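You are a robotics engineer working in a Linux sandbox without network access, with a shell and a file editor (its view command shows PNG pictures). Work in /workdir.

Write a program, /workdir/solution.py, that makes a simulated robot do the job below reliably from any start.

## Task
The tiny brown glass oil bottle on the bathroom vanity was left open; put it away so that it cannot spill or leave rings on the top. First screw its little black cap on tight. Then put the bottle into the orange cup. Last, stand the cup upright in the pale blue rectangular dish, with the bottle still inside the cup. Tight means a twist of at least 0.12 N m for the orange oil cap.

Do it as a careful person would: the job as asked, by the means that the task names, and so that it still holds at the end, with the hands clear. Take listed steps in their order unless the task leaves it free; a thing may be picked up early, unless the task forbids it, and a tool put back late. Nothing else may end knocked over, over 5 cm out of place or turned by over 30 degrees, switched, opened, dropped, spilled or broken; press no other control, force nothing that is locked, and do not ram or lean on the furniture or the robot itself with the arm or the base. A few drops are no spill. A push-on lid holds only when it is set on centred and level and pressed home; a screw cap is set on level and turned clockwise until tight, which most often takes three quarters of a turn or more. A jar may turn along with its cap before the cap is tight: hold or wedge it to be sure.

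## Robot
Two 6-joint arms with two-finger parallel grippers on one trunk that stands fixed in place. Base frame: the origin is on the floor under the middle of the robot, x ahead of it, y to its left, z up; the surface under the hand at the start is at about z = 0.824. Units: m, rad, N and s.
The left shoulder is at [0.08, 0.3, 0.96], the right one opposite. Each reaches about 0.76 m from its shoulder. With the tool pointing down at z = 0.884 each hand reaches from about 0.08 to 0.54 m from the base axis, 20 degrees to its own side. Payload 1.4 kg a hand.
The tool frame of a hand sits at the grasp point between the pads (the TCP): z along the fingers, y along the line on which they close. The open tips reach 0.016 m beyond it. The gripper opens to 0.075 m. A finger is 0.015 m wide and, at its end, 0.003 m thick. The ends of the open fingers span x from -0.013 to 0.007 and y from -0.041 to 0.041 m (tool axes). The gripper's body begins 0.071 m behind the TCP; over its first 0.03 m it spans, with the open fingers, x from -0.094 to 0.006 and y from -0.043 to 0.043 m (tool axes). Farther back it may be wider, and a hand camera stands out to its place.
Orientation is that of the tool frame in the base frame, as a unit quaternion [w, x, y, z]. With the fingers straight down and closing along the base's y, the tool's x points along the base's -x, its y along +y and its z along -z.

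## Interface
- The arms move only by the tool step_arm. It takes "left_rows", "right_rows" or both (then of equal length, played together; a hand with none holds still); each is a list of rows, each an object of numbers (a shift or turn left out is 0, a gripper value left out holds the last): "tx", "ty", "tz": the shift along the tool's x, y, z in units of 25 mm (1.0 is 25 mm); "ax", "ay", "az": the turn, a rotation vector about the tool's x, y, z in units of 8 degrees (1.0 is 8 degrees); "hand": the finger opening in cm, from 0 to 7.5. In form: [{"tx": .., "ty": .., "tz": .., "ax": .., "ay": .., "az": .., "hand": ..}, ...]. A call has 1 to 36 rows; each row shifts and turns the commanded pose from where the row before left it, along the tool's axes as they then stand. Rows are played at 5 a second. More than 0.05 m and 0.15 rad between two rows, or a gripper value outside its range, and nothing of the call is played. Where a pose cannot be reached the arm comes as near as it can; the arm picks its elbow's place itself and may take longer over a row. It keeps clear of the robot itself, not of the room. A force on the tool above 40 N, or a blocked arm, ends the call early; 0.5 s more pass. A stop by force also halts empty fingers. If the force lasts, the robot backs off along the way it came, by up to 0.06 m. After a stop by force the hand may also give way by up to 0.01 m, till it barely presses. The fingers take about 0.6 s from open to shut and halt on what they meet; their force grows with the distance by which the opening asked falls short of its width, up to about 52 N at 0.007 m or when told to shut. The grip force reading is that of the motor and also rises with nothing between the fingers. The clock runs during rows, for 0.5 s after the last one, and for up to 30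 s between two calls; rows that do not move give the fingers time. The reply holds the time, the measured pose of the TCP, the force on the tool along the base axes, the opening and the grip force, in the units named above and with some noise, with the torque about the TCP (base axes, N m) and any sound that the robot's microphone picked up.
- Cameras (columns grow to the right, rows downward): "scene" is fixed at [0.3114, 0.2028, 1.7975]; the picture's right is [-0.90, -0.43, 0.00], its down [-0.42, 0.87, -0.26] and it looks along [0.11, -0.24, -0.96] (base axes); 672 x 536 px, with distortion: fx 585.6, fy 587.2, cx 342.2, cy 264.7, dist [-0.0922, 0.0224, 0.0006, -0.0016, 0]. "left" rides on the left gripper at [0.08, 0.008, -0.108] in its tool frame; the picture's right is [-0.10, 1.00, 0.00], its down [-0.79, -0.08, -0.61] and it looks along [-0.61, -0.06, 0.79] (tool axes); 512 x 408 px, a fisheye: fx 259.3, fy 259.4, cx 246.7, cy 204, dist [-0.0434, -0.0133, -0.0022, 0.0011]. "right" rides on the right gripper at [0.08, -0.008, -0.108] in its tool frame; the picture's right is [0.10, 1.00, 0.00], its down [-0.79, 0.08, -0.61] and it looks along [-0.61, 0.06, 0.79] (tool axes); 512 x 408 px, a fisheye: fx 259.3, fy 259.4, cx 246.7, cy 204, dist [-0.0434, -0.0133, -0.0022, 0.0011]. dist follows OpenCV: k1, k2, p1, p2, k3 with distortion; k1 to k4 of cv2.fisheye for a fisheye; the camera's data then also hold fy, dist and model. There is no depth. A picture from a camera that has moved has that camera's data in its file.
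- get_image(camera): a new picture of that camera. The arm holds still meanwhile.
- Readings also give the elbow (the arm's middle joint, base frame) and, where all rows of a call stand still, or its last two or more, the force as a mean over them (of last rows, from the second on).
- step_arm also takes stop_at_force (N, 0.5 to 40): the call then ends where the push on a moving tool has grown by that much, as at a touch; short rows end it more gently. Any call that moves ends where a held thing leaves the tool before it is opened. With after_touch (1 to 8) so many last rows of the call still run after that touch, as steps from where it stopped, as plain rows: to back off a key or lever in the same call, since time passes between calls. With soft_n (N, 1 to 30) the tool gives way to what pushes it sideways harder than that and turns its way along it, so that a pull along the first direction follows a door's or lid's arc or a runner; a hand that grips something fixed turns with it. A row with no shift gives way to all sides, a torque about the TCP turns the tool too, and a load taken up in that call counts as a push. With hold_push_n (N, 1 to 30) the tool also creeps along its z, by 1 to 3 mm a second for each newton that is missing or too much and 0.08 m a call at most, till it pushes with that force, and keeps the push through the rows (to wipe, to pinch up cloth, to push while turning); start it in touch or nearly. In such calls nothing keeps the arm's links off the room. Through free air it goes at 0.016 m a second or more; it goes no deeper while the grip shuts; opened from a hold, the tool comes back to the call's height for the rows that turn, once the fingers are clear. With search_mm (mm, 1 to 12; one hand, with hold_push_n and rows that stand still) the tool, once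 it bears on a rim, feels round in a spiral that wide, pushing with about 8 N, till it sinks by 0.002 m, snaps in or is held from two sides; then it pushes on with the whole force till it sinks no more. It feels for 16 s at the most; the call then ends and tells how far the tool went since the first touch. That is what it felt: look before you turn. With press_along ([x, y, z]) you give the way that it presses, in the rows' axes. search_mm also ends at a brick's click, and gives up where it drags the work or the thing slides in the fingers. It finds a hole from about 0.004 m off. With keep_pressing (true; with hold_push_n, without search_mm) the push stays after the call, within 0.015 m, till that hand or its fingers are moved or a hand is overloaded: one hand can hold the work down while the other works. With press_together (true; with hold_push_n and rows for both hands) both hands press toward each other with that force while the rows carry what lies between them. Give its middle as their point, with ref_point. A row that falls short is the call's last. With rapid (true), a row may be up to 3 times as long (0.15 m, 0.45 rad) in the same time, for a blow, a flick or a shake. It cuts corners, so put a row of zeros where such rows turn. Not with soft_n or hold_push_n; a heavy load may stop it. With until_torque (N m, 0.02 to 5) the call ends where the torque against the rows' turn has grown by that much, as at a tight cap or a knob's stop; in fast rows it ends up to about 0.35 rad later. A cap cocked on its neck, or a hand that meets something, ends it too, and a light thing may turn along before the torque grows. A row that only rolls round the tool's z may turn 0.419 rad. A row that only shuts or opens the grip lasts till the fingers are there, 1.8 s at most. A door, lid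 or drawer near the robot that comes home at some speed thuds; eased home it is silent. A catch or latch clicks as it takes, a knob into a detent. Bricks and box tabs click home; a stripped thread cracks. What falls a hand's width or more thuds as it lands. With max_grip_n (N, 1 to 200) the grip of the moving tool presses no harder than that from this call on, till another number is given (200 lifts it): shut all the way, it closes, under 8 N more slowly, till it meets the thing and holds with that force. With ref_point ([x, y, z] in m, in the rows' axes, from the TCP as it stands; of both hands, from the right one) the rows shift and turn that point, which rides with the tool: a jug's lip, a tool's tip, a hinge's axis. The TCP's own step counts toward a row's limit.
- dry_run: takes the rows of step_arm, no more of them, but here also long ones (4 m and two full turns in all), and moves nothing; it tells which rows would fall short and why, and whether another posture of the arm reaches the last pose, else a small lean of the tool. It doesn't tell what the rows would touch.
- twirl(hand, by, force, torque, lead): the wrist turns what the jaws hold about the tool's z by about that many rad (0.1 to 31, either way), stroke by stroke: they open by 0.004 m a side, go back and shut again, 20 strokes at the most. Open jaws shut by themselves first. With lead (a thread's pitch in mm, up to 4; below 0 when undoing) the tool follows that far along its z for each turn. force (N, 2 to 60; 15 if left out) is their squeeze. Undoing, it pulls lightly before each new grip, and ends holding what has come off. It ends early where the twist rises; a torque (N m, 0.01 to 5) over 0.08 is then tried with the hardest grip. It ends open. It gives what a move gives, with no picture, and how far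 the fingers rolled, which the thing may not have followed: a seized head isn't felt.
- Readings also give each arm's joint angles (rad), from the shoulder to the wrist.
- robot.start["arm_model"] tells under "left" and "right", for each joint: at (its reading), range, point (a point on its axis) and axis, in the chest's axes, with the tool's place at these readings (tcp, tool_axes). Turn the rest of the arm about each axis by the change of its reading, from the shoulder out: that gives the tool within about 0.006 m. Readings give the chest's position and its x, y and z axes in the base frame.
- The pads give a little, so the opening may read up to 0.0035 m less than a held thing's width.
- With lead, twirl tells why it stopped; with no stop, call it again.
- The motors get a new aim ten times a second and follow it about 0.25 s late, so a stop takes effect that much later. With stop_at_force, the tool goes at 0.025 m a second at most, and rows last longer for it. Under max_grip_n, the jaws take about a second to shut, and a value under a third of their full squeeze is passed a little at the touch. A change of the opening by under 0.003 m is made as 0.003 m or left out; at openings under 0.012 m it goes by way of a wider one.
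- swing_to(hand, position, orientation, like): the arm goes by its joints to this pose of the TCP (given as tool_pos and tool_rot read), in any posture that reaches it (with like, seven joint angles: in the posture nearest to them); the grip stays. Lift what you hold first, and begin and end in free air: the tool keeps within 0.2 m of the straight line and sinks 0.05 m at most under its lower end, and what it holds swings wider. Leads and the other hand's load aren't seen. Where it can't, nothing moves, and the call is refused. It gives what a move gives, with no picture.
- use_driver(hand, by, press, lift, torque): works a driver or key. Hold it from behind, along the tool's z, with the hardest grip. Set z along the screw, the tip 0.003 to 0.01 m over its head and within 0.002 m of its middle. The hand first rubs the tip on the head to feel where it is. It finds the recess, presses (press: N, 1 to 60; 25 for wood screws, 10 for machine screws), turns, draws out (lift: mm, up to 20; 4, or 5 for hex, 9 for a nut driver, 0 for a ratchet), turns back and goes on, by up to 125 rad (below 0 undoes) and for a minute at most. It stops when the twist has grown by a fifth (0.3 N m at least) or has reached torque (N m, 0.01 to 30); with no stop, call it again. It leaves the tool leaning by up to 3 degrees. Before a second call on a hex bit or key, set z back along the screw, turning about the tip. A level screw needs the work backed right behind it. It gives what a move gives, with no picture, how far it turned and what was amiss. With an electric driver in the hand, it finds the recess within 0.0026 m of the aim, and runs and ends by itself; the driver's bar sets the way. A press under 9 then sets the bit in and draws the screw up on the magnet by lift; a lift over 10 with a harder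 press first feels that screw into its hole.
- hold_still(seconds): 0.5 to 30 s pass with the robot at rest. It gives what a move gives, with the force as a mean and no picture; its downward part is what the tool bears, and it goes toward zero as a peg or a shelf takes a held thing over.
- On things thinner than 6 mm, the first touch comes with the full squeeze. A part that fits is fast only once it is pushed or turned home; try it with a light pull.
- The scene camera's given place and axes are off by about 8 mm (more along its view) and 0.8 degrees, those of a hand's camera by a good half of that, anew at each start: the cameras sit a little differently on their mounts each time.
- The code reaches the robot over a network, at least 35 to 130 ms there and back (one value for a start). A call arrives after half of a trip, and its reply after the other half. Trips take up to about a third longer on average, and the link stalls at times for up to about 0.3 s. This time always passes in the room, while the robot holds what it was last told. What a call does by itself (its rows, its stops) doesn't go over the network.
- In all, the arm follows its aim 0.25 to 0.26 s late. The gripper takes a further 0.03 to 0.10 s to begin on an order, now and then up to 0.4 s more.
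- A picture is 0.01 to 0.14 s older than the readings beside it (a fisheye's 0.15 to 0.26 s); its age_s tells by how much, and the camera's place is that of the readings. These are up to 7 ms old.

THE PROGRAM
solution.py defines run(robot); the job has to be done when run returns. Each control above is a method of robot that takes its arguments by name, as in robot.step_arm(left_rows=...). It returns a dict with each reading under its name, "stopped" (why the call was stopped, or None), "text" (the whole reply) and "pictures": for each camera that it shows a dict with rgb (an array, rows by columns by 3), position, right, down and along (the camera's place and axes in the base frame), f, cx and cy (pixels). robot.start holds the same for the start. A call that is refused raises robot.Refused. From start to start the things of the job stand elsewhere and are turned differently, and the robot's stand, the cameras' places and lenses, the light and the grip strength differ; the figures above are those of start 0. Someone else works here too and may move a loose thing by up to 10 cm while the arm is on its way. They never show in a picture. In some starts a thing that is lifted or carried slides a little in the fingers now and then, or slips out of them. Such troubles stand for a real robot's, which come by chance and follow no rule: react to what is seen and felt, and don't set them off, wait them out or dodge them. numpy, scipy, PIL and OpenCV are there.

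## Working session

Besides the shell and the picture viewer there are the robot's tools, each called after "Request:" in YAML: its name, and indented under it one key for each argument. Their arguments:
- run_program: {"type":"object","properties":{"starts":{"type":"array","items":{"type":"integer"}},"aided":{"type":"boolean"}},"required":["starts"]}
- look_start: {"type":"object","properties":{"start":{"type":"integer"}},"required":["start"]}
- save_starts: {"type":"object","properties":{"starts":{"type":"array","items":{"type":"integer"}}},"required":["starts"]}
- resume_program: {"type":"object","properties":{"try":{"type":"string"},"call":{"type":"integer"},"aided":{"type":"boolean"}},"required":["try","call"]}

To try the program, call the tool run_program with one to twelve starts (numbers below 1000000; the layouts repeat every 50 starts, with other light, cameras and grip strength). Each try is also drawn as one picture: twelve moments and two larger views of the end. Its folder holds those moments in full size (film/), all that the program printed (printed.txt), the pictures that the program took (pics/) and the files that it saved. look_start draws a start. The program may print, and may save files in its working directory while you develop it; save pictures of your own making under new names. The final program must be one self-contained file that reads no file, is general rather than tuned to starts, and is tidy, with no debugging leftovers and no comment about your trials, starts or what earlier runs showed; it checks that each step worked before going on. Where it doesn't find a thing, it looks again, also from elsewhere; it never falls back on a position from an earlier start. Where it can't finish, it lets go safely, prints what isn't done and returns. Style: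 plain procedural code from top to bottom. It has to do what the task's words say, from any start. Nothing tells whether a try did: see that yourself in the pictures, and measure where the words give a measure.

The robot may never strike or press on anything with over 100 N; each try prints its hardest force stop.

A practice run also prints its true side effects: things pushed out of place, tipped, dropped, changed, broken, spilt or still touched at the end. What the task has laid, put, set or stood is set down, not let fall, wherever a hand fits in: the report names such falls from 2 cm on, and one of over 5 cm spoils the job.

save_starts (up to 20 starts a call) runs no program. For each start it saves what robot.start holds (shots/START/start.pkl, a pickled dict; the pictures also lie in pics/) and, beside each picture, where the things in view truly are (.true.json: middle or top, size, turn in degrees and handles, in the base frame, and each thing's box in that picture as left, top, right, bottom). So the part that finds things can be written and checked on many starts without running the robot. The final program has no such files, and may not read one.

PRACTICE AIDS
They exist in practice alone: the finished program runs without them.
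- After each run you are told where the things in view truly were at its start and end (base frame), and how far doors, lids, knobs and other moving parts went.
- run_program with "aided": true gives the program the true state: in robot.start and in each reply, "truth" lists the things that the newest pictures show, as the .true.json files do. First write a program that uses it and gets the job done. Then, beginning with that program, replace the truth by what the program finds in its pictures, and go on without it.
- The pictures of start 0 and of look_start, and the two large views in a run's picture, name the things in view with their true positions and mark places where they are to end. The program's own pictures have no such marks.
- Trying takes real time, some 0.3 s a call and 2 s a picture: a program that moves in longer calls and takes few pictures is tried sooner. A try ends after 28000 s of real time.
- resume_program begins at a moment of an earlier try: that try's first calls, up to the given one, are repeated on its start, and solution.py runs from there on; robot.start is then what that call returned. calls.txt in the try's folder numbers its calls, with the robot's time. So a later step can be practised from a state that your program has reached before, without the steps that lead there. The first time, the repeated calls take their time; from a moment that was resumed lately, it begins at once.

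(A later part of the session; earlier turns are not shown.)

```bash
cd /workdir && cat runs/018_start0/dev.txt | cut -c1-220 | head -150
```

```text
restored (np.float64(0.0), '/workdir/exp/017_start0.pkl')
 pic1 left fingers:0.77/0.89 bottle:0.96/1.00 cap:1.00/0.60 | cap[-10.2  -2.6   2.1]t1/1 bottle[-11.   -2.7  -0. ]t1/0 cup[-11.7  -4.8  -0.6]t0/0 0.1s
   arrived rel [ 2.6  2.9 41.6] centres [ 2.8  3.1 80.1] TRUE [ 2.  3. 78.] 1 0 [1.6, 0.0, 2.4]
tilt 30.61132173902707
TRIAL 1 (0, 0)
   ease -6.0 rel [1.5 4.1 6.3] centres [ 2.3  6.3 44.5] TRUE [ 1.  7. 42.] 15 0 [-0.8, -1.1, -0.4]
   ease -11.1 rel [ 2.2  1.9 -0.1] centres [ 3.   4.1 38.1] TRUE [ 4.  6. 36.] 16 0 [0.2, 0.8, 1.7]
   ease -1.8 rel [ 2.1 -1.3 -0.1] centres [ 2.9  1.  38.1] TRUE [ 4.  4. 36.] 15 0 [-1.3, 1.5, 1.5]
   level rel [ 2.8 -1.3  0.8] centres [ 3.  -1.  39.3] TRUE [ 3.  2. 37.] 2 0 [-6.5, 6.7, 0.1]
   ease 0.0 rel [ 1.8 -2.3  1.3] centres [ 2.  -2.1 39.8] TRUE [ 3.  1. 37.] 1 0 [-3.4, 1.9, 1.9]
   ease -1.0 rel [ 2.7 -2.2  1.1] centres [ 2.9 -1.9 39.6] TRUE [ 4.  2. 37.] 2 0 [-0.1, 0.1, 3.1]
RESULT 1 (0, 0) 1.1 true 37 bottle tilt 0
   ease 20.0 rel [-0.8  2.1  8.1] centres [-0.5  2.2 46.6] TRUE [ 0.  4. 44.] 1 0 [-1.6, 1.9, -0.6]
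TRIAL 1 (2.5, 0)
   ease -6.0 rel [0.8 0.6 7.4] centres [ 1.6  2.7 45.6] TRUE [ 2.  5. 43.] 15 0 [-0.9, -0.2, -0.3]
   ease -11.1 rel [ 0.3 -0.6 -0.3] centres [ 1.   1.7 37.9] TRUE [ 2.  4. 36.] 16 0 [-1.1, 0.7, -0.5]
   ease -1.8 rel [-0.8 -4.5 -4.3] centres [-0.  -2.4 33.9] TRUE [ 1.  0. 31.] 1 1 [0.0, 0.1, 0.8]
   level rel [-0.  -2.3 -4.5] centres [ 0.3 -2.  34. ] TRUE [ 1.  0. 31.] 0 1 [-1.2, 3.7, 1.8]
   ease 0.0 rel [-0.2 -3.5 -4.2] centres [ 0.  -3.3 34.3] TRUE [ 0.  1. 31.] 1 1 [1.2, 0.2, 1.8]
   ease -1.0 rel [ 0.  -3.2 -4.3] centres [ 0.3 -2.9 34.2] TRUE [ 0.  0. 31.] 0 1 [2.2, -0.8, 3.1]
RESULT 1 (2.5, 0) -4.3 true 31 bottle tilt 1
   ease 20.0 rel [-1.3 -2.7  5.9] centres [-1.2 -3.  44.4] TRUE [-2. -1. 41.] 0 1 [1.7, -1.5, -0.2]
TRIAL 1 (-2.5, 0)
   ease -6.0 rel [0.7 6.8 6.4] centres [ 1.3  8.4 44.6] TRUE [ 0. 10. 42.] 14 0 [-3.1, 0.9, -0.7]
   ease 0.4 rel [0.5 5.7 7.1] centres [ 1.2  7.3 45.4] TRUE [ 1.  9. 42.] 15 0 [0.1, 0.3, 0.9]
   ease -11.0 rel [ 2.   4.  -0.1] centres [ 2.7  5.8 38.2] TRUE [ 3.  8. 36.] 15 0 [-2.0, 1.2, -0.1]
   ease -1.8 rel [ 1.6 -0.4  0.4] centres [ 2.3  1.7 38.6] TRUE [ 3.  4. 36.] 15 1 [1.6, -0.4, 2.2]
   level rel [ 1.3 -0.   1.4] centres [ 1.5  0.2 39.9] TRUE [ 2.  2. 37.] 1 1 [-4.2, 3.6, -0.1]
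   ease 0.0 rel [ 1.  -2.4  1.6] centres [ 1.2 -2.2 40.1] TRUE [ 1. -1. 37.] 1 1 [-2.5, 1.7, 1.8]
   ease -1.0 rel [-0.5 -0.8 -3.9] centres [-0.2 -0.7 34.6] TRUE [ 0.  0. 31.] 1 1 [4.5, -2.9, 3.1]
RESULT 1 (-2.5, 0) -3.9 true 31 bottle tilt 1
   ease 20.0 rel [-0.9  1.4  9.4] centres [-0.8  0.9 47.9] TRUE [-1.  2. 44.] 0 1 [-1.6, 1.1, -1.3]
TRIAL 1 (0, 2.5)
   ease -6.0 rel [1.9 3.7 6.8] centres [ 2.6  5.3 45.1] TRUE [ 3.  6. 42.] 14 1 [0.1, -0.1, 0.3]
   ease 0.2 rel [3.8 2.5 6.5] centres [ 4.4  4.1 44.8] TRUE [ 5.  4. 41.] 15 1 [-2.5, 1.1, -0.2]
   ease -11.0 rel [4.7 1.7 1.6] centres [ 5.4  3.8 39.8] TRUE [ 6.  5. 37.] 15 1 [1.0, 0.2, 1.2]
   ease -1.8 rel [ 5.5 -1.5  2.2] centres [ 6.1  0.7 40.4] TRUE [ 7.  2. 38.] 15 1 [2.1, -0.7, 4.1]
   level rel [ 6.3 -2.   1.8] centres [ 6.4 -1.7 40.3] TRUE [ 6.  0. 37.] 2 1 [1.8, 0.0, 3.3]
   ease 0.0 rel [ 4.7 -4.2  1.7] centres [ 4.8 -4.  40.2] TRUE [ 5. -2. 37.] 2 1 [1.2, -0.5, 3.0]
   ease -1.0 rel [ 5.1 -4.   1.6] centres [ 5.2 -3.8 40.1] TRUE [ 5. -2. 37.] 2 1 [2.2, -1.3, 2.8]
RESULT 1 (0, 2.5) 1.6 true 37 bottle tilt 1
   ease 20.0 rel [ 2.1  1.4 11.7] centres [ 2.3  1.4 50.2] TRUE [ 2.  3. 47.] 1 1 [-2.6, 2.2, -2.1]
TRIAL 1 (0, -2.5)
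   ease -6.0 rel [-3.1  5.1  6.8] centres [-2.3  7.2 45. ] TRUE [-3.  8. 43.] 15 1 [-0.6, -0.1, -0.4]
   ease 0.1 rel [0.1 3.1 8. ] centres [ 0.8  5.3 46.2] TRUE [ 1.  6. 44.] 15 1 [1.1, -1.0, 1.3]
   ease -0.8 rel [-2.8  4.3  6.3] centres [-1.9  6.4 44.6] TRUE [-3.  7. 42.] 15 1 [-3.1, 1.4, -1.2]
   ease -11.1 rel [0.3 2.2 0.1] centres [ 1.   4.4 38.3] TRUE [ 1.  5. 36.] 16 1 [-1.8, 1.5, 0.2]
   ease -1.8 rel [-1.  -2.3 -3. ] centres [-0.3 -0.2 35.2] TRUE [ 0. -1. 32.] 6 0 [1.7, 0.0, 0.9]
   level rel [ 0.2 -0.2 -2.4] centres [ 0.5  0.1 36.1] TRUE [ 0.  0. 32.] 7 0 [-4.5, 4.5, -1.1]
   ease 0.0 rel [-0.8 -1.1 -2.7] centres [-0.6 -0.8 35.8] TRUE [ 0. -1. 32.] 6 0 [-3.5, 4.1, 0.1]
   ease -1.0 rel [-0.6 -0.9 -2.7] centres [-0.5 -0.6 35.8] TRUE [ 0. -1. 32.] 6 0 [3.9, -1.8, 3.0]
RESULT 1 (0, -2.5) -2.7 true 32 bottle tilt 0
   ease 20.0 rel [-4.6  2.   6.1] centres [-4.4  1.6 44.6] TRUE [-5. -1. 40.] 7 1 [-2.3, 1.3, -1.5]
TRIAL -1 (0, 0)
   ease -6.0 rel [-1.3 -3.6  6.2] centres [-1.8 -5.9 44.4] TRUE [-3. -7. 39.] 23 1 [0.7, -0.7, 0.2]
   ease -11.0 rel [-1.1 -4.   2. ] centres [-1.5 -5.9 40.2] TRUE [-2. -7. 35.] 22 0 [-0.9, -0.5, 0.3]
   ease -2.0 rel [-0.6 -2.4  1.7] centres [-0.9 -4.2 40. ] TRUE [-2. -7. 35.] 21 0 [-2.5, 2.8, 0.9]
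   level rel [-1.5 -2.9  2. ] centres [-1.3 -2.9 40.5] TRUE [-2. -5. 36.] 7 0 [3.3, -2.5, 3.9]
   ease -0.0 rel [-0.3 -2.2  1.7] centres [-0.2 -2.1 40.2] TRUE [-2. -5. 37.] 6 0 [-2.3, 2.2, 1.9]
   ease -1.0 rel [ 0.  -3.1  1.9] centres [ 0.2 -2.9 40.4] TRUE [-1. -5. 37.] 7 0 [-1.1, 1.0, 2.3]
RESULT -1 (0, 0) 1.9 true 37 bottle tilt 0
   ease 20.0 rel [-0.4  0.1 10.1] centres [-0.2 -0.  48.6] TRUE [-2. -2. 44.] 8 0 [0.7, 0.1, 0.3]
TRIAL -1 (2.5, 0)
   ease -6.0 rel [-0.1 -1.   7.5] centres [-0.3 -2.9 45.7] TRUE [-1. -4. 40.] 22 0 [1.2, -0.8, 0.6]
   ease -11.0 rel [ 0.4  0.2 -1. ] centres [ 0.1 -1.7 37.3] TRUE [-1. -3. 32.] 22 0 [-3.8, 3.5, 0.0]
   ease -2.0 rel [ 1.5  2.  -1. ] centres [ 1.2  0.3 37.3] TRUE [ 0. -2. 32.] 21 0 [-1.2, 0.3, 1.8]
   level rel [ 1.3  1.8 -2.6] centres [ 1.6  2.  35.9] TRUE [ 1.  0. 31.] 6 0 [6.2, -5.1, 4.6]
   ease -0.0 rel [ 1.3  1.6 -2.9] centres [ 1.6  1.8 35.6] TRUE [ 1.  0. 31.] 6 0 [-1.8, 1.4, 0.2]
   ease -1.0 rel [ 1.3  1.3 -2.9] centres [ 1.5  1.4 35.6] TRUE [ 1.  0. 31.] 6 0 [-0.1, -0.2, 2.2]
RESULT -1 (2.5, 0) -2.9 true 31 bottle tilt 0
   ease 20.0 rel [ 1.9  2.7 -1.8] centres [ 1.9  2.2 36.7] TRUE [ 0.  0. 32.] 1 1 [3.2, -1.4, -1.9]
TRIAL -1 (-2.5, 0)
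   ease -6.0 rel [-2.2 -4.9  5.3] centres [-2.7 -7.4 43.5] TRUE [ -4. -10.  37.] 14 1 [1.1, -0.7, 0.4]
   ease 1.4 rel [-1.4 -5.2  6.4] centres [-1.9 -7.7 44.6] TRUE [-4. -9. 38.] 14 1 [0.5, -0.1, -1.0]
   ease -11.0 rel [-0.7 -6.   3.1] centres [-1.1 -7.9 41.3] TRUE [ -2. -10.  36.] 14 1 [-3.2, 2.6, -0.5]
   ease -2.0 rel [ 0.1 -3.7  3.3] centres [-0.3 -5.4 41.5] TRUE [-2. -8. 36.] 13 1 [0.4, -0.8, 2.7]
   level rel [-0.2 -4.2  3.3] centres [-0.  -4.1 41.8] TRUE [-1. -7. 37.] 1 1 [4.9, -3.5, 3.9]
   ease -0.0 rel [ 1.3 -3.8  2.9] centres [ 1.4 -3.7 41.4] TRUE [ 1. -7. 38.] 2 1 [-2.8, 2.6, 1.1]
   ease -1.0 rel [ 2.1 -5.   2.9] centres [ 2.2 -4.8 41.4] TRUE [ 2. -8. 38.] 2 1 [-1.8, 0.4, 0.9]
RESULT -1 (-2.5, 0) 2.9 true 38 bottle tilt 1
   ease 20.0 rel [ 0.4 -2.3 12.7] centres [ 0.6 -2.3 51.2] TRUE [ 0. -5. 47.] 1 1 [-1.8, 1.2, -1.3]
TRIAL -1 (0, 2.5)
   ease -6.0 rel [-1.2 -3.8  9. ] centres [-1.5 -5.7 47.3] TRUE [-2. -8. 41.] 13 1 [0.9, -1.5, 1.2]
   ease -1.5 rel [-2.8 -2.3  7. ] centres [-3.1 -4.1 45.2] TRUE [-4. -7. 39.] 13 1 [0.8, -0.2, 0.6]
   ease -11.0 rel [-1.  -2.8  3.3] centres [-1.4 -4.7 41.5] TRUE [-2. -6. 36.] 13 1 [2.5, -2.4, 3.8]
   ease -2.0 rel [ 0.1 -1.2  2.9] centres [-0.3 -2.9 41.2] TRUE [-2. -6. 36.] 12 1 [2.0, -1.7, 2.9]
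   level rel [-1.5 -2.2  3.3] centres [-1.3 -1.9 41.8] TRUE [-1. -5. 38.] 2 1 [6.2, -3.2, 3.9]
   ease -0.0 rel [-0.4 -1.4  2.8] centres [-0.2 -1.  41.3] TRUE [-1. -3. 38.] 3 1 [-4.2, 3.3, 0.1]
   ease -1.0 rel [-0.3 -2.1  2.5] centres [-0.2 -1.8 41. ] TRUE [ 0. -4. 38.] 2 1 [-0.6, 1.5, 3.7]
RESULT -1 (0, 2.5) 2.5 true 38 bottle tilt 1
   ease 20.0 rel [-3.1  2.   9. ] centres [-2.8  2.  47.5] TRUE [-4.  0. 43.] 1 1 [0.0, -0.9, -0.7]
TRIAL -1 (0, -2.5)
   ease -6.0 rel [ 0.2 -4.1  8. ] centres [-0.1 -5.9 46.2] TRUE [-1. -8. 40.] 14 1 [-2.3, 3.4, -2.1]
   ease -0.7 rel [ 1.3 -4.5  6.3] centres [ 1.1 -6.4 44.6] TRUE [ 0. -8. 38.] 14 1 [-2.1, 2.6, -1.0]
   ease -11.0 rel [ 2.5 -6.9  3.5] centres [ 2.1 -8.7 41.7] TRUE [  1. -10.  36.] 13 1 [0.3, -0.5, 1.8]
   ease -2.0 rel [ 3.4 -5.1  3.4] centres [ 3.  -6.7 41.7] TRUE [  1. -10.  36.] 12 1 [-2.4, 2.4, 1.8]
   level rel [ 2.5 -6.   3.2] centres [ 2.7 -5.7 41.7] TRUE [ 2. -9. 38.] 2 1 [5.3, -5.3, 5.9]
   ease -0.0 rel [ 5.2 -3.7  2.9] centres [ 5.4 -3.4 41.4] TRUE [ 4. -6. 38.] 2 1 [-3.2, 0.7, 1.2]
   ease -1.0 rel [ 5.7 -4.7  2.9] centres [ 5.8 -4.4 41.4] TRUE [ 4. -7. 37.] 2 1 [-1.5, 1.1, 3.0]
RESULT -1 (0, -2.5) 2.9 true 37 bottle tilt 1
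   ease 20.0 rel [ 1.9 -0.7 10. ] centres [ 2.2 -0.6 48.5] TRUE [ 0. -3. 44.] 1 1 [-2.2, 2.7, -0.5]
```

```bash
cd /workdir && cat src/a_base.py
```

```text
"""Cap the oil bottle, put it into the orange cup and stand the cup in the blue dish."""
import functools

import cv2
import numpy as np
from scipy.ndimage import gaussian_filter, map_coordinates
from scipy.spatial import ConvexHull
from scipy.spatial.transform import Rotation

MM = 0.001
DEG = np.pi / 180
UP = np.array([0.0, 0.0, 1.0])
HANDS = ("left", "right")
JOINTS = [0, 1, 3, 4, 5, 6]
TOP = 0.829

S = {}


# ---------------------------------------------------------------- geometry
# A pose is a pair (position, rotation matrix).

def unit(v):
    return v / (np.linalg.norm(v, axis=-1, keepdims=True) + 1e-12)


def turn(v):
    """Rotation matrix of a rotation vector."""
    return cv2.Rodrigues(np.asarray(v, float))[0]


def turn_of(R):
    """Rotation vector of a rotation matrix."""
    return Rotation.from_matrix(R).as_rotvec()


def compose(a, b):
    return a[0] + a[1] @ b[0], a[1] @ b[1]


def inverse(a):
    return -a[1].T @ a[0], a[1].T


def apply(pose, points):
    return points @ pose[1].T + pose[0]


def shifted(pose, by):
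    return pose[0] + np.asarray(by, float), pose[1]


def turned_about(pose, point, vector):
    R = turn(vector)
    return point + R @ (pose[0] - point), R @ pose[1]


def difference(a, b):
    """Shift and turn, in base axes, that lead from pose b to pose a."""
    return np.r_[a[0] - b[0], turn_of(a[1] @ b[1].T)]


def between(a, b, t):
    d = difference(b, a) * t
    return a[0] + d[:3], turn(d[3:]) @ a[1]


def heading(angle):
    return np.array([np.cos(angle), np.sin(angle), 0.0])


def bearing(v):
    return np.arctan2(v[1], v[0])


def tool_at(point, axes, depth):
    """The tool's pose with these axes that has this point between its pads, depth beyond the TCP."""
    return point - axes[:, 2] * depth, axes


def flat_distance(a, b):
    return float(np.linalg.norm((a - b)[:2]))


def leaning(azimuth, tilt):
    """Tool axes with the fingers tilted from straight down toward azimuth, closing level."""
    return turn(UP * azimuth) @ turn([0, -tilt, 0]) @ np.diag([-1.0, 1.0, -1.0])


def azimuth_of(pose):
    return bearing(pose[1][:, 2] - pose[1][:, 0])


def tilt_of(pose):
    return np.arccos(-pose[1][2, 2])


# ---------------------------------------------------------------- shapes
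# A shape is a list of convex parts, each given by its corners.

def lathe(profile):
    a = np.linspace(0, 2 * np.pi, 48, endpoint=False)
    return np.vstack([np.c_[r * np.cos(a), r * np.sin(a), np.full(48, h)] for r, h in profile]) * MM


def slab(levels):
    return np.array([[x, y, z] for xs, ys, z in levels for x in xs for y in ys], float) * MM


SHAPES = {
    "cap": [lathe([(9.1, 0), (9.1, 15.0), (8.3, 15.8)])],
    "bottle": [lathe([(11.8, 0), (13.6, 2), (13.6, 40), (12.4, 42.7), (7, 49.2)]),
               lathe([(6.9, 49), (6.9, 52)]), lathe([(6, 51), (6, 60)])],
    "cup": [lathe([(26.9, 0), (27.8, 1.5), (33.4, 85.1)])],
}
DISH = np.array([65, 45, 20]) * MM
LABEL_TOP = 37 * MM
NECK_TOP = 60 * MM
CAP_SEAT = 50.5 * MM
CUP_FLOOR = 6 * MM
CUP_MOUTH = 31.5 * MM
DISH_FLOOR = 7 * MM
DISH_CELL = 3 * MM


def radius(name):
    return max(part[:, 0].max() for part in S["shape"][name])


def height(name):
    return max(part[:, 2].max() for part in S["shape"][name])


# What a hand's camera sees of a finger's edge: tool x, distance from the pad, tool z.
FINGER_EDGE = np.array([[-39.75, 0, -35.81], [-17.52, 0, -1.12], [-4.15, 0, 14.11], [6.08, 0, 13.99],
                        [6.15, 2.55, 14.84], [7.32, 6.75, -13.87], [8.74, 20.35, -50.32]]) * MM


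def hand_shape(opening):
    """The fingers, the gripper's body, its motors and the camera on its stalk, in tool axes."""
    levels = [((-6, 6.5), 2.6, 15), ((-28, 7.3), 7, -14), ((-47, 8), 17, -38), ((-66, 8), 22, -50), ((-94, 8), 26, -58)]
    parts = [slab([(xs, (side * opening / MM / 2, side * (opening / MM / 2 + thick)), z)
                   for xs, thick, z in levels[i:i + 2]]) for side in (-1, 1) for i in range(4)]
    wide = max(43, opening / MM / 2 + 27)
    boxes = [((-94, 7), (-wide, wide), -57, -72), ((-94, 6), (-43, 43), -72, -88), ((-94, -76), (-20, 20), -88, -110),
             ((-78, -10), (-34, 34), -88, -190), ((-12, 72), (-14, 14), -116, -130), ((69, 101), (-22, 22), -105, -139)]
    return parts + [slab([(xs, ys, near), (xs, ys, far)]) for xs, ys, near, far in boxes]


# ---------------------------------------------------------------- arms

def read_pose(hand):
    w, x, y, z = S["now"][hand + "_tool_rot"]
    return np.array(S["now"][hand + "_tool_pos"]), Rotation.from_quat([x, y, z, w]).as_matrix()


def read_joints(hand):
    return np.array(S["now"][hand + "_joint angles"])[JOINTS]


def opening(hand):
    return S["now"][hand + "_width"]


def load_arm(start, hand):
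    model = start["arm_model"][hand]
    chest = np.array(start["chest position"]), np.array(start["chest axes"]).T
    axes = Rotation.from_matrix(np.array(model["tool_axes"]).T).as_matrix()
    return {"at": np.array(model["at"])[JOINTS], "range": np.array(model["range"])[JOINTS],
            "points": apply(chest, np.array(model["point"])[JOINTS]),
            "axes": unit(np.array(model["axis"])[JOINTS]) @ chest[1].T,
            "tool": compose(chest, (np.array(model["tcp"]), axes))}


def chain(hand, q):
    """The tool's pose at joint angles q, with a point on each joint's axis and that axis."""
    arm = S["arm"][hand]
    frame, points, axes = (np.zeros(3), np.eye(3)), [], []
    for point, axis, angle in zip(arm["points"], arm["axes"], q - arm["at"]):
        points.append(apply(frame, point))
        axes.append(frame[1] @ axis)
        frame = turned_about(frame, points[-1], axes[-1] * angle)
    return compose(frame, arm["tool"]), np.array(points), np.array(axes)


def solve_joints(hand, pose, q=None):
    """Joint angles that give this pose with the elbow up, or None."""
    arm = S["arm"][hand]
    low, high = arm["range"][:, 0] - 0.1, arm["range"][:, 1] + 0.1
    low[2] = 0.25
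    q = arm["at"] if q is None else q
    for _ in range(25):
        tool, points, axes = chain(hand, q)
        error = difference(pose, tool) * [1, 1, 1, 0.2, 0.2, 0.2]
        if np.linalg.norm(error) < 2e-5:
            return q
        J = np.vstack([np.cross(axes, tool[0] - points).T, 0.2 * axes.T])
        step = J.T @ np.linalg.solve(J @ J.T + 1e-5 * np.eye(6), error)
        q, before = np.clip(q + step * min(1, 0.5 / np.abs(step).max()), low, high), q
        if np.abs(q - before).max() < 1e-5:
            break
    return None


def reachable(hand, pose):
    """Whether the arm takes this true pose with some room left in every joint."""
    q = solve_joints(hand, pose)
    if q is None:
        return False
    q, limits = q - value(("zero", hand)), S["arm"][hand]["range"]
    return bool(np.all(q > limits[:, 0] + 0.08) and np.all(q < limits[:, 1] - 0.08) and q[2] > 0.45)


def shoulder(hand):
    return S["arm"][hand]["points"][0]


# ---------------------------------------------------------------- belief
# One Gaussian holds what is unknown: how the joints and cameras differ from their readings,
# and where the things are. A thing's pose is kept in the base frame or in the hand that holds it.

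def add_unknown(name, spread, mean=0.0):
    n, k = len(S["x"]), len(spread)
    S["slot"][name] = slice(n, n + k)
    S["x"] = np.r_[S["x"], np.zeros(k) + mean]
    S["P"] = np.pad(S["P"], (0, k))
    S["P"][n:, n:] = np.diag(np.square(spread))


def reset_unknown(name, mean, spread):
    s = S["slot"][name]
    S["x"][s] = mean
    S["P"][s, :] = S["P"][:, s] = 0
    S["P"][s, s] = np.diag(np.square(spread))


def loosen(name, spread):
    s = S["slot"][name]
    S["P"][s, s] += np.diag(np.square(spread))


def value(name, x=None):
    return (S["x"] if x is None else x)[S["slot"][name]]


PLAY = np.array([0.13, 0.08, 0.1, 0.12, 0.14, 0.14]) * DEG
BACKLASH = np.array([0.18, 0.0, 0.04, 0.08, 0.1, 0.05]) * DEG


def posture(hand, q, side):
    """What the errors of an arm depend on: its joints' axes, their load and the side of their play."""
    tool, points, axes = chain(hand, q)
    weights = [(points[2], 2, 15.0), (points[3], 3, 10.0), ((points[5] + tool[0]) / 2, 6, 10.0)]
    load = sum(weight * (np.cross(at - points, -UP) * axes).sum(1) * (np.arange(6) < last)
               for at, last, weight in weights)
    return {"q": q, "points": points, "axes": axes, "load": load, "side": side}


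def joint_errors(hand, stance, x=None):
    sag = np.r_[0, value(("sag", hand), x), 0, 0] * (stance["load"] - [0, 6, 3.5, 0.4, 0, 0])
    return value(("zero", hand), x) + value(("play", hand), x) + sag - BACKLASH * stance["side"]


def note_posture(hand):
    """Follows the joints: each one that has moved has a new place within its play."""
    q, old = read_joints(hand), S["stance"][hand]
    moved = q - old["q"]
    keep = np.exp(-np.maximum(np.abs(moved) - 0.001, 0) / 0.03)
    s = S["slot"]["play", hand]
    S["x"][s] *= keep
    S["P"][s, :] *= keep[:, None]
    S["P"][:, s] *= keep
    loosen(("play", hand), PLAY * np.sqrt(1 - keep ** 2))
    S["stance"][hand] = posture(hand, q, np.clip(old["side"] + moved / 0.004, -1, 1))


def tool_pose(hand, x=None, read=None):
    """Where the tool truly is."""
    stance = S["stance"][hand]
    pose = read or S["read"][hand]
    for point, axis, error in list(zip(stance["points"], stance["axes"], joint_errors(hand, stance, x)))[::-1]:
        pose = turned_about(pose, point, axis * error)
    return pose


def as_read(hand, pose):
    """The reading that the tool will have when it truly is at this pose."""
    q = solve_joints(hand, pose, S["stance"][hand]["q"])
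    stance = S["stance"][hand] if q is None else posture(hand, q, S["stance"][hand]["side"])
    for point, axis, error in list(zip(stance["points"], stance["axes"], joint_errors(hand, stance)))[::-1]:
        pose = turned_about(pose, point, -axis * error)
    return pose


def local_pose(name, x=None):
    v = value(name, x)
    return v[:3].copy(), turn(v[3:]) @ S["axes"][name]


def thing_pose(name, x=None):
    holder = S["holder"][name]
    return compose(tool_pose(holder, x), local_pose(name, x)) if holder else local_pose(name, x)


def place_of(name):
    return thing_pose(name)[0]


def slopes(pose_at):
    """How a pose shifts and turns with each unknown."""
    x, (p, R) = S["x"], pose_at(S["x"])
    J = np.zeros((6, len(x)))
    for i, step in enumerate(np.eye(len(x)) * 1e-6):
        p2, R2 = pose_at(x + step)
        M = R2 @ R.T
        J[:, i] = np.r_[p2 - p, M[2, 1], M[0, 2], M[1, 0]] / 1e-6
    return J


def hand_over(name, holder):
    """From now on the thing rides with this hand (None: it stays where it is)."""
    def local(x):
        pose = thing_pose(name, x)
        return compose(inverse(tool_pose(holder, x)), pose) if holder else pose
    s, (p, R) = S["slot"][name], local(S["x"])
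    F = np.eye(len(S["x"]))
    F[s] = slopes(local)
    S["P"] = F @ S["P"] @ F.T
    S["x"][s], S["axes"][name], S["holder"][name] = np.r_[p, 0, 0, 0], R, holder
    loosen(name, [1e-4] * 6)


def stand_at(name, place, spread, floor=TOP):
    """Believes the thing to stand upright at about this place."""
    S["holder"][name], S["axes"][name] = None, np.eye(3)
    reset_unknown(name, [place[0], place[1], floor, 0, 0, 0],
                  [spread, spread, 0.2 * MM if floor == TOP else 2 * MM] + [0.1 * DEG] * 3)
    S["known"].add(name)


def learn(J, error, spread):
    """Takes in a linear measurement of the unknowns."""
    gain = S["P"] @ J.T @ np.linalg.inv(J @ S["P"] @ J.T + np.diag(np.square(spread)))
    S["x"] = S["x"] + gain @ error
    S["P"] = S["P"] - gain @ J @ S["P"]
    S["P"] = (S["P"] + S["P"].T) / 2


def begin(robot):
    start = robot.start
    S.clear()
    S.update(robot=robot, now=start, x=np.zeros(0), P=np.zeros((0, 0)), slot={}, axes={}, holder={},
             known=set(), arm={}, stance={}, read={}, aim={}, mount={}, white={}, rays={}, vanity=None, dish=None,
             shape=dict(SHAPES), loose=set(SHAPES), grip={}, taken_from={}, done=set(), turned=0.0)
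    for hand in HANDS:
        S["arm"][hand] = load_arm(start, hand)
        S["stance"][hand] = posture(hand, read_joints(hand), np.zeros(6))
        S["read"][hand] = S["aim"][hand] = read_pose(hand)
        S["mount"][hand] = compose(inverse(read_pose(hand)), stated_pose(start["pictures"][hand]))
        add_unknown(("zero", hand), np.array([0.6, 0.8, 1.2, 1.5, 1.8, 2.0]) * DEG)
        add_unknown(("sag", hand), np.array([0.08, 0.15, 0.3]) * DEG, np.array([0.02, 0.2, 0.2]) * DEG)
        add_unknown(("play", hand), PLAY)
        add_unknown(("camera", hand), [4 * MM, 4 * MM, 8 * MM] + [0.35 * DEG] * 3)
    add_unknown(("camera", "scene"), [7 * MM, 7 * MM, 14 * MM] + [0.7 * DEG] * 3)
    for name in SHAPES:
        add_unknown(name, [1.0] * 6)
        S["holder"][name], S["axes"][name] = None, np.eye(3)
```

```bash
cd /workdir && cat src/b_see.py
```

```text
# ---------------------------------------------------------------- cameras

def stated_pose(picture):
    axes = np.array([picture["right"], picture["down"], picture["along"]]).T
    return np.array(picture["position"]), Rotation.from_matrix(axes).as_matrix()


def camera_pose(view, x=None):
    name = view["camera"]
    v = value(("camera", name), x)
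    pose = compose(tool_pose(name, x), S["mount"][name]) if name in HANDS else stated_pose(view)
    return compose(pose, (v[:3], turn(v[3:])))


def bend(angle, k):
    a2 = angle * angle
    return angle * (1 + a2 * (k[0] + a2 * (k[1] + a2 * (k[2] + a2 * k[3]))))


def project(view, camera, points):
    """Pixels of points given in the frame in which the camera has this pose."""
    v, k = (points - camera[0]) @ camera[1], view["dist"]
    if view["model"] == "fisheye":
        r = np.hypot(v[..., 0], v[..., 1]) + 1e-12
        scale = bend(np.minimum(np.arctan2(r, v[..., 2]), 1.7), k) / r
        u, w = v[..., 0] * scale, v[..., 1] * scale
    else:
        depth = np.maximum(v[..., 2], 0.02)
        a, b = v[..., 0] / depth, v[..., 1] / depth
        r2 = np.minimum(a * a + b * b, 1.5)
        scale = 1 + r2 * (k[0] + r2 * (k[1] + r2 * k[4]))
        u = a * scale + 2 * k[2] * a * b + k[3] * (r2 + 2 * a * a)
        w = b * scale + k[2] * (r2 + 2 * b * b) + 2 * k[3] * a * b
    return np.stack([view["f"] * u + view["cx"], view["fy"] * w + view["cy"]], -1)


def fisheye_rays(view):
    """The line of sight of each pixel, in the camera's axes."""
    if view["camera"] not in S["rays"]:
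        rows, columns = np.indices(view["lit"].shape)
        u, w = (columns - view["cx"]) / view["f"], (rows - view["cy"]) / view["fy"]
        r, angles = np.hypot(u, w) + 1e-9, np.linspace(0, 1.5, 100)
        angle = np.interp(r, bend(angles, view["dist"]), angles)
        S["rays"][view["camera"]] = np.stack([u / r * np.sin(angle), w / r * np.sin(angle), np.cos(angle)], -1)
    return S["rays"][view["camera"]]


def take_view(camera):
    """A new picture, with its colours set against those of the vanity's top."""
    view = dict(S["robot"].get_image(camera=camera)["pictures"][camera], camera=camera)
    if camera in HANDS:
        S["read"][camera] = compose(stated_pose(view), inverse(S["mount"][camera]))
    view["raw"] = np.asarray(view["rgb"], np.float32)
    view["lit"] = cv2.erode((cv2.blur(view["raw"].max(2), (5, 5)) > 4).astype(np.uint8), np.ones((7, 7), np.uint8),
                            borderType=cv2.BORDER_CONSTANT, borderValue=0) > 0
    if camera not in S["white"]:
        S["white"][camera] = top_colour(view)
    view["colour"] = cv2.GaussianBlur(view["raw"], (0, 0), 0.6) / S["white"][camera]
    return view


def top_colour(view):
    """The tint of the bright, warm pixels, which are mostly the vanity's top."""
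    pixels = cv2.blur(view["raw"], (5, 5))[::3, ::3].reshape(-1, 3)
    pixels = pixels[(pixels.max(1) < 250) & (pixels[:, 0] > 1.04 * pixels[:, 2])]
    level = pixels.mean(1)
    colour = np.median(pixels[level > np.percentile(level, 80)], axis=0)
    return colour / colour.mean()


def sample(image, pixels):
    at = [pixels[..., 1], pixels[..., 0]]
    if image.ndim == 2:
        return map_coordinates(image, at, order=0)
    return np.stack([map_coordinates(image[..., c], at, order=1, mode="nearest") for c in range(3)], -1)


def ramp(v, low, high):
    return np.clip((v - low) / (high - low), 0, 1)


def likeness(name, colour):
    """How much a colour looks like that of this thing, from 0 to 1."""
    logs = np.log(colour + 10)
    red, yellow, level = logs[..., 0] - logs[..., 1], logs[..., 1] - logs[..., 2], colour.max(-1)
    if name == "cup":
        return ramp(red, 0.15, 0.3) * ramp(yellow, 0.2, 0.4) * ramp(level, 35, 65)
    if name == "dish":
        return ramp(-red, 0.03, 0.08) * ramp(-red - yellow, 0.08, 0.16) * ramp(level, 30, 60)
    if name == "bottle":
        return ramp(-level, -150, -110) * ramp(red, -0.1, 0.05)
    return ramp(-level, -180, -140) * ramp(-red, -0.35, -0.15)


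def contrast(name, inside, outside):
    """How much these colours on either side of an edge look like the outline of this thing."""
    darker = np.log(outside.max(-1) + 10) - np.log(inside.max(-1) + 10)
    if name == "cup":
        shaded = ramp(np.log((inside[..., 0] + 10) / (inside[..., 1] + 10)), 0.1, 0.25) * ramp(darker, 0.5, 0.9)
        return np.maximum(likeness(name, inside), shaded) * (1 - likeness(name, outside))
    return likeness(name, inside) * ramp(darker, 0.15, 0.5)


# ---------------------------------------------------------------- outlines

def part_outline(corners, eye, step):
    """Points round the outline of a convex part seen from eye, and the way it runs at each."""
    forward = unit(corners.mean(0) - eye)
    across = unit(np.cross(forward, np.eye(3)[np.argmin(np.abs(forward))]))
    v = (corners - eye) @ np.array([across, np.cross(forward, across), forward]).T
    flat = v[:, :2] / np.maximum(v[:, 2:], 0.05 * np.linalg.norm(v, axis=1, keepdims=True))
    order = cv2.convexHull((flat * 1000).astype(np.float32), clockwise=False, returnPoints=False)[:, 0]
    order = np.r_[order, order[0]]
    lengths = np.arccos(np.clip((unit(v[order[1:]]) * unit(v[order[:-1]])).sum(1), -1, 1)) + 1e-9
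    run = np.r_[0, np.cumsum(lengths)]
    at = np.linspace(0, run[-1], int(np.clip(run[-1] / step, 16, 240)), endpoint=False)
    points = np.stack([np.interp(at, run, corners[order, i]) for i in range(3)], 1)
    return points, unit(np.roll(points, -1, 0) - np.roll(points, 1, 0))


def pixels_and_normals(view, camera, points, ways):
    pixels = project(view, camera, points)
    run = unit(project(view, camera, points + ways * 1e-4) - pixels)
    return pixels, np.stack([run[..., 1], -run[..., 0]], -1)


def shape_outline(view, camera, parts):
    """The outline of a shape in its own frame, in which the camera has this pose."""
    outlines = [part_outline(part, camera[0], 1.5 / view["f"]) for part in parts]
    if len(parts) > 1:
        polygons = [project(view, camera, points).astype(np.float32) for points, _ in outlines]
        for i, (points, ways) in enumerate(outlines):
            free = [all(cv2.pointPolygonTest(other, (float(u), float(v)), True) < -0.5
                        for j, other in enumerate(polygons) if j != i) for u, v in polygons[i]]
            outlines[i] = points[free], ways[free]
    return np.vstack([o[0] for o in outlines]), np.vstack([o[1] for o in outlines])


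def finger_outline(hand):
    points, ways = [], []
    for side in (-1, 1):
        edge = (FINGER_EDGE + [0, opening(hand) / 2, 0]) * [1, side, 1]
        for a, b, n in zip(edge, edge[1:], (8, 10, 3, 2, 14, 14)):
            points += [a + (b - a) * (i + 0.5) / n for i in range(n)]
            ways += [unit(b - a) * side] * n
    return np.array(points), np.array(ways)


def outline_of(view, name, camera, most=1000):
    """Points on the outline, the way it runs there and how far each can be trusted."""
    if name == "fingers":
        points, ways = finger_outline(view["camera"])
    else:
        points, ways = shape_outline(view, camera, S["shape"][name])
    holder = S["holder"].get(name)
    if holder and name != "cup" and (holder != view["camera"] or S["grip"][holder] is GRIPS["body"]):
        low, high = S["grip"][holder]["bare"]
        bare = (points[:, 2] > low) & (points[:, 2] < high)
        if bare.sum() > 4:
            points, ways = points[bare], ways[bare]
    keep = slice(None, None, max(1, len(points) // most))
    trust = np.where((points[:, 2] < LABEL_TOP) & (name == "bottle"), 0.2, 1.0)
    return points[keep], ways[keep], trust[keep]


def paint(view, camera, parts):
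    mask = np.zeros(view["lit"].shape, np.uint8)
    for part in parts:
        if ((part - camera[0]) @ camera[1][:, 2]).max() > 0.01:
            pixels = project(view, camera, part_outline(part, camera[0], 0.02)[0])
            cv2.fillPoly(mask, [np.round(np.clip(pixels, -2000, 2000)).astype(np.int32)], 1)
    return mask


def grown(mask, by):
    return cv2.dilate(mask, cv2.getStructuringElement(cv2.MORPH_ELLIPSE, (2 * by + 1, 2 * by + 1))) > 0


def covered(view, name, x):
    """The pixels where the hands hide this thing, or the vanity's edge does for a camera that hangs below it."""
    camera, mask = camera_pose(view, x), ~view["lit"]
    for hand in HANDS:
        own = hand == view["camera"]
        if own or hand != S["holder"].get(name) or name == "cup" or view["camera"] == "scene":
            parts = hand_shape(opening(hand))[:10 if own else None]
            mask = mask | grown(paint(view, compose(inverse(tool_pose(hand, x)), camera), parts), 2 if own else 4)
        if view["camera"] == "scene":
            joints = S["stance"][hand]["points"]
            block = slab([((-45, 45), (-45, 45), z) for z in (-45, 45)])
            mask = mask | (paint(view, camera, [np.vstack([a + block, b + block]) for a, b in zip(joints, joints[1:])]) > 0)
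    below = TOP + 4 * MM - camera[0][2]
    if below > 0:
        eye, axes = compose(inverse(S["vanity"]), camera)
        rays = fisheye_rays(view) @ axes.T
        crossing = eye[:2] + rays[..., :2] * below / np.maximum(rays[..., 2:], 1e-3)
        mask = mask | (rays[..., 2] < 0) | (crossing.min(-1) > -4 * MM)
    return mask


def clear_pixels(view, name, x=None):
    """Where the outline of this thing, or of the fingers, can show."""
    camera = camera_pose(view, x)
    hidden = ~view["lit"] if name == "fingers" else covered(view, name, x)
    for other in S["known"] - {name}:
        pose = thing_pose(other, x)
        if other == "cup" and name in S["known"]:
            place = thing_pose(name, x)[0]
            if flat_distance(place, camera[0]) < flat_distance(pose[0], camera[0]) - radius("cup"):
                continue
        hidden = hidden | grown(paint(view, compose(inverse(pose), camera), S["shape"][other]), 2)
    return (~hidden).astype(np.uint8)


def seen_from(view, name, x=None):
    """The camera's pose in the frame of a thing, or in that of its own tool for the fingers."""
    frame = tool_pose(view["camera"], x) if name == "fingers" else thing_pose(name, x)
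    return compose(inverse(frame), camera_pose(view, x))


def pixel_slopes(view, camera, points):
    """How the pixels of these points move as the camera shifts and turns."""
    pixels = project(view, camera, points)
    return np.stack([(project(view, (camera[0] + e[:3], turn(e[3:]) @ camera[1]), points) - pixels) / 1e-6
                     for e in np.eye(6) * 1e-6], -1)


def outline_score(view, name, pixels, normals, trust, clear, least_visible=0.3):
    """The share of the visible outline that the picture bears out."""
    gap = normals * (2.5 if name == "cup" else 1.8)
    weight = sample(clear, pixels) * trust
    fits = contrast(name, sample(view["colour"], pixels - gap), sample(view["colour"], pixels + gap))
    return (fits * weight).sum(-1) / np.maximum(weight.sum(-1), least_visible * trust.sum())


def find_edges(view, name, pixels, normals, reach):
    """How far along each normal the thing's edge lies, and how sure that is."""
    steps = np.arange(-reach - 2, reach + 2.01, 0.5)
    along = pixels[:, None] + normals[:, None] * steps[:, None]
    raw, colour = sample(view["raw"], along), sample(view["colour"], along)
    slope = np.linalg.norm(raw[:, 2:] - raw[:, :-2], axis=2)
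    fits = contrast(name, colour[:, :-8], colour[:, 8:])
    best = np.argmax(slope[:, 3:-3] * fits * np.exp(-0.5 * (steps[4:-4] / reach) ** 2), axis=1)
    rows = np.arange(len(best))
    near = best[:, None] + np.arange(7)
    peak = slope[rows, best + 3]
    weights = np.maximum(slope[rows[:, None], near] - 0.3 * peak[:, None], 0) + 1e-9
    return (weights * steps[near + 1]).sum(1) / weights.sum(1), fits[rows, best] * ramp(peak, 4, 25)


def rough_match(view, name, J, x, P):
    """Slides the outline over the picture, as far as it is in doubt, and pulls x to the best fit."""
    camera, clear = seen_from(view, name, x), clear_pixels(view, name, x)
    points, ways, trust = outline_of(view, name, camera, 60)
    pixels, normals = pixels_and_normals(view, camera, points, ways)
    moves = pixel_slopes(view, camera, points) @ J
    middle = pixels - pixels.mean(0)
    H = np.vstack([moves.mean(0), np.einsum("ij,ijk->k", middle, moves) / (middle ** 2).sum()])
    spread = np.sqrt(np.diag(H @ P @ H.T))
    size = np.sqrt((middle ** 2).sum(1).mean())
    spans = np.minimum(3.5 * spread * [1, 1, size] + [3, 3, 0], [60, 60, 0.25 * size])
    grids = [np.arange(-(span // 1.5), span // 1.5 + 1) * 1.5 for span in spans]
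    tries = np.stack(np.meshgrid(*grids), -1).reshape(-1, 3) / [1, 1, size]
    scores = np.concatenate([outline_score(view, name, pixels + part[:, None, :2] + middle * part[:, None, 2:],
                                           normals, trust, clear)
                             for part in np.array_split(tries, len(tries) // 3000 + 1)])
    scores -= 0.006 * ((tries / (spread + [1, 1, 1 / size])) ** 2).sum(1)
    if scores.max() < 0.25:
        return x, P
    gain = P @ H.T @ np.linalg.inv(H @ P @ H.T + np.diag([1.0, 1.0, 2 / size ** 2]))
    return x + gain @ tries[np.argmax(scores)], P - gain @ H @ P


def fit_outlines(view, names, J):
    """The belief that best explains the edges of these things; how well each fits, and how much of it shows."""
    x, P, n = S["x"], S["P"], len(S["x"])
    for name in names:
        x, P = rough_match(view, name, J[name], x, P)
    slack = np.tile([0.25, 0.2, 0.2] if view["camera"] in HANDS else [0.6, 1.0, 1.0], len(names))
    prior = np.diag(np.r_[np.zeros(n), slack ** -2.0])
    prior[:n, :n] = np.linalg.inv(S["P"])
    state, mean = np.r_[x, 0 * slack], np.r_[S["x"], 0 * slack]
    for reach in (4, 3, 2, 2):
        rows, offsets, weights, shares = [], [], [], []
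        for i, name in enumerate(names):
            camera = seen_from(view, name, state[:n])
            points, ways, trust = outline_of(view, name, camera)
            pixels, normals = pixels_and_normals(view, camera, points, ways)
            visible = trust * sample(clear_pixels(view, name, state[:n]), pixels)
            offset, sure = find_edges(view, name, pixels, normals, reach)
            A = np.zeros((len(points), len(state)))
            A[:, :n] = np.einsum("ij,ijk->ik", normals, pixel_slopes(view, camera, points)) @ J[name]
            A[:, n + 3 * i:n + 3 * i + 3] = np.c_[np.ones(len(points)), normals]
            rows.append(A)
            offsets.append(offset - A[:, n:] @ state[n:])
            weights.append(visible * sure ** 2 * min(0.5, 40 / len(points)) / 0.35 ** 2)
            shares.append((visible / trust.sum(), sure))
        A, offset, weight = np.vstack(rows), np.concatenate(offsets), np.concatenate(weights)
        step = np.zeros(len(state))
        for tolerance in (0.6, 0.4, 0.3, 0.3, 0.3):
            w = weight / (1 + ((offset - A @ step) / (tolerance * reach)) ** 2) ** 2
            information = prior + A.T @ (A * w[:, None])
            step = np.linalg.solve(information, A.T @ (w * offset) - prior @ (state - mean))
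        state = state + step
    fits = {}
    for name, A, offset, (visible, sure) in zip(names, rows, offsets, shares):
        good = visible * (sure > 0.3) * (np.abs(offset - A @ step) < 1.0)
        fits[name] = good.sum() / (visible.sum() + 1e-9), visible.sum()
    return state[:n], np.linalg.inv(information)[:n, :n], fits


LEAST_FIT = {"fingers": 0.3, "cup": 0.5, "bottle": 0.4, "cap": 0.55}


def share_in_view(view, name):
    camera = seen_from(view, name)
    points, _, trust = outline_of(view, name, camera)
    return np.average(sample(clear_pixels(view, name), project(view, camera, points)), weights=trust)


def study(view):
    """Corrects the belief by one picture. For each thing in view it tells whether it is where it was thought."""
    names = ["fingers"] if view["camera"] in HANDS else []
    names += [name for name in ("cup", "bottle", "cap") if name in S["known"] and share_in_view(view, name) > 0.25]
    J = {name: slopes(lambda x: seen_from(view, name, x)) for name in names}
    found = {}
    while names:
        x, P, fits = fit_outlines(view, names, J)
        worst = min(names, key=lambda name: fits[name][0] / LEAST_FIT[name] * (fits[name][1] > 0.2))
        if fits[worst][0] >= LEAST_FIT[worst] and fits[worst][1] > 0.2:
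            S["x"], S["P"] = x, (P + P.T) / 2
            break
        if fits[worst][1] > 0.2:
            found[worst] = False
        names.remove(worst)
    found.update({name: True for name in names})
    return found


# ---------------------------------------------------------------- finding things
# The vanity's frame lies on its near right corner, with x into the top and y along the front edge.

def grid(xs, ys, z=0.0):
    x, y = np.meshgrid(xs, ys, indexing="ij")
    return np.stack([x, y, np.full_like(x, z)], -1)


def best_edge(view, origin, angles, offsets, span):
    """The straight line, given by its normal's bearing and its offset, with the bright top on its far side."""
    level = np.log(view["colour"].max(-1) + 10)
    bright, best = np.percentile(level, 90), (-1, 0, 0)
    for angle in angles:
        frame = origin, turn(UP * angle)
        seen = sample(level, project(view, camera_pose(view), apply(frame, grid(offsets, span))))
        step = (seen[4:] - seen[:-4]) * (seen[:-4] > 0)
        scores = (np.sqrt(ramp(step, 0.1, 1.0)) * ramp(seen[4:], bright - 0.45, bright - 0.25)).mean(1)
        best = max(best, (scores.max(), angle, offsets[2 + np.argmax(scores)]))
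    return best


def find_vanity(view):
    ahead = np.array([0.5, 0, TOP])
    offsets, span = np.arange(-0.35, 0.15, 0.003), np.arange(-0.3, 0.3, 0.005)
    _, angle, _ = best_edge(view, ahead, np.arange(-90, 90, 1.5) * DEG, offsets, span)
    _, angle, offset = best_edge(view, ahead, angle + np.arange(-1.5, 1.6, 0.25) * DEG, offsets, span)
    front = ahead + heading(angle) * offset
    _, side, offset = best_edge(view, front, [angle + np.pi / 2], np.arange(-0.5, 0.1, 0.003), np.arange(-0.3, 0, 0.005))
    S["vanity"] = front + heading(side) * offset, turn(UP * angle)


def on_ledge(points):
    """Whether these points lie over the part of the top that runs round the front and right of the basin."""
    x, y, _ = np.moveaxis(apply(inverse(S["vanity"]), points), -1, 0)
    return (x > 0) & (y > 0) & (y < 0.65) & (x < np.where(y < 0.14, 0.34, 0.16))


def search(view, name, near=None):
    """The place on the top where the outline of this thing fits the picture best, and how well."""
    camera, clear = camera_pose(view), clear_pixels(view, name)
    hints = grown((likeness(name, view["colour"]) > 0.4) * clear, 12 if name == "cup" else 3)
    offsets = grid(np.arange(-14, 15, 2), np.arange(-14, 15, 2)).reshape(-1, 3) * MM @ S["vanity"][1].T
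    cells = apply(S["vanity"], grid(np.arange(0.015, 0.25, 0.03), np.arange(0.015, 0.65, 0.03))).reshape(-1, 3)
    if near is not None:
        cells = cells[np.linalg.norm(cells - near, axis=1) < 0.14]
    best, place = 0.0, None
    for cell in cells[on_ledge(cells)]:
        eye = shifted(camera, -cell)
        if sample(hints, project(view, eye, offsets + UP * 0.7 * height(name))).any():
            points, ways, trust = outline_of(view, name, eye, 40)
            pixels, normals = pixels_and_normals(view, eye, points + offsets[:, None], ways)
            scores = outline_score(view, name, pixels, normals, trust, clear, 0.65)
            if scores.max() > best:
                best, place = scores.max(), cell + offsets[np.argmax(scores)]
    return place, best


def dish_scores(view, points, angles):
    """How well a rectangle of the dish's size, at each of these points and turns, covers the blue patch."""
    pixels = project(view, camera_pose(view), points + UP * 0.8 * DISH[2])
    clear = sample(clear_pixels(view, "dish"), pixels).astype(np.float32)
    blue = (clear * likeness("dish", sample(view["colour"], pixels))).astype(np.float32)
    scores = []
    for angle in angles:
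        beyond = (np.abs(grid(*[np.arange(-32, 33) * DISH_CELL] * 2) @ turn(UP * angle))[..., :2] - DISH[:2]).max(-1)
        inside = ramp(-beyond, -DISH_CELL / 2, DISH_CELL / 2)
        rim = (1 - inside) * (beyond < 12 * MM)
        visible = cv2.filter2D(clear, -1, inside / inside.sum())
        scores.append(cv2.filter2D(blue, -1, (inside - rim) / inside.sum()) + 0.5 * (1 - visible))
    return np.array(scores)


def find_dish(view):
    """Keeps the dish where it was thought while that fits the picture. Tells whether it was found elsewhere."""
    points = apply(S["vanity"], grid(np.arange(-0.1, 0.45, DISH_CELL), np.arange(-0.1, 0.7, DISH_CELL)))
    angles = np.arange(0, np.pi, 5 * DEG)
    scores = dish_scores(view, points, angles) * on_ledge(points)
    best = np.unravel_index(np.argmax(scores), scores.shape)
    if S["dish"]:
        steps = np.arange(-36, 37) * DISH_CELL
        if dish_scores(view, apply(S["dish"], grid(steps, steps)), [0])[0, 35:38, 35:38].max() > scores[best] - 0.05:
            return False
    if scores[best] < 0.6:
        return False
    S["dish"] = points[best[1:]], S["vanity"][1] @ turn(UP * angles[best[0]])
    return True
```

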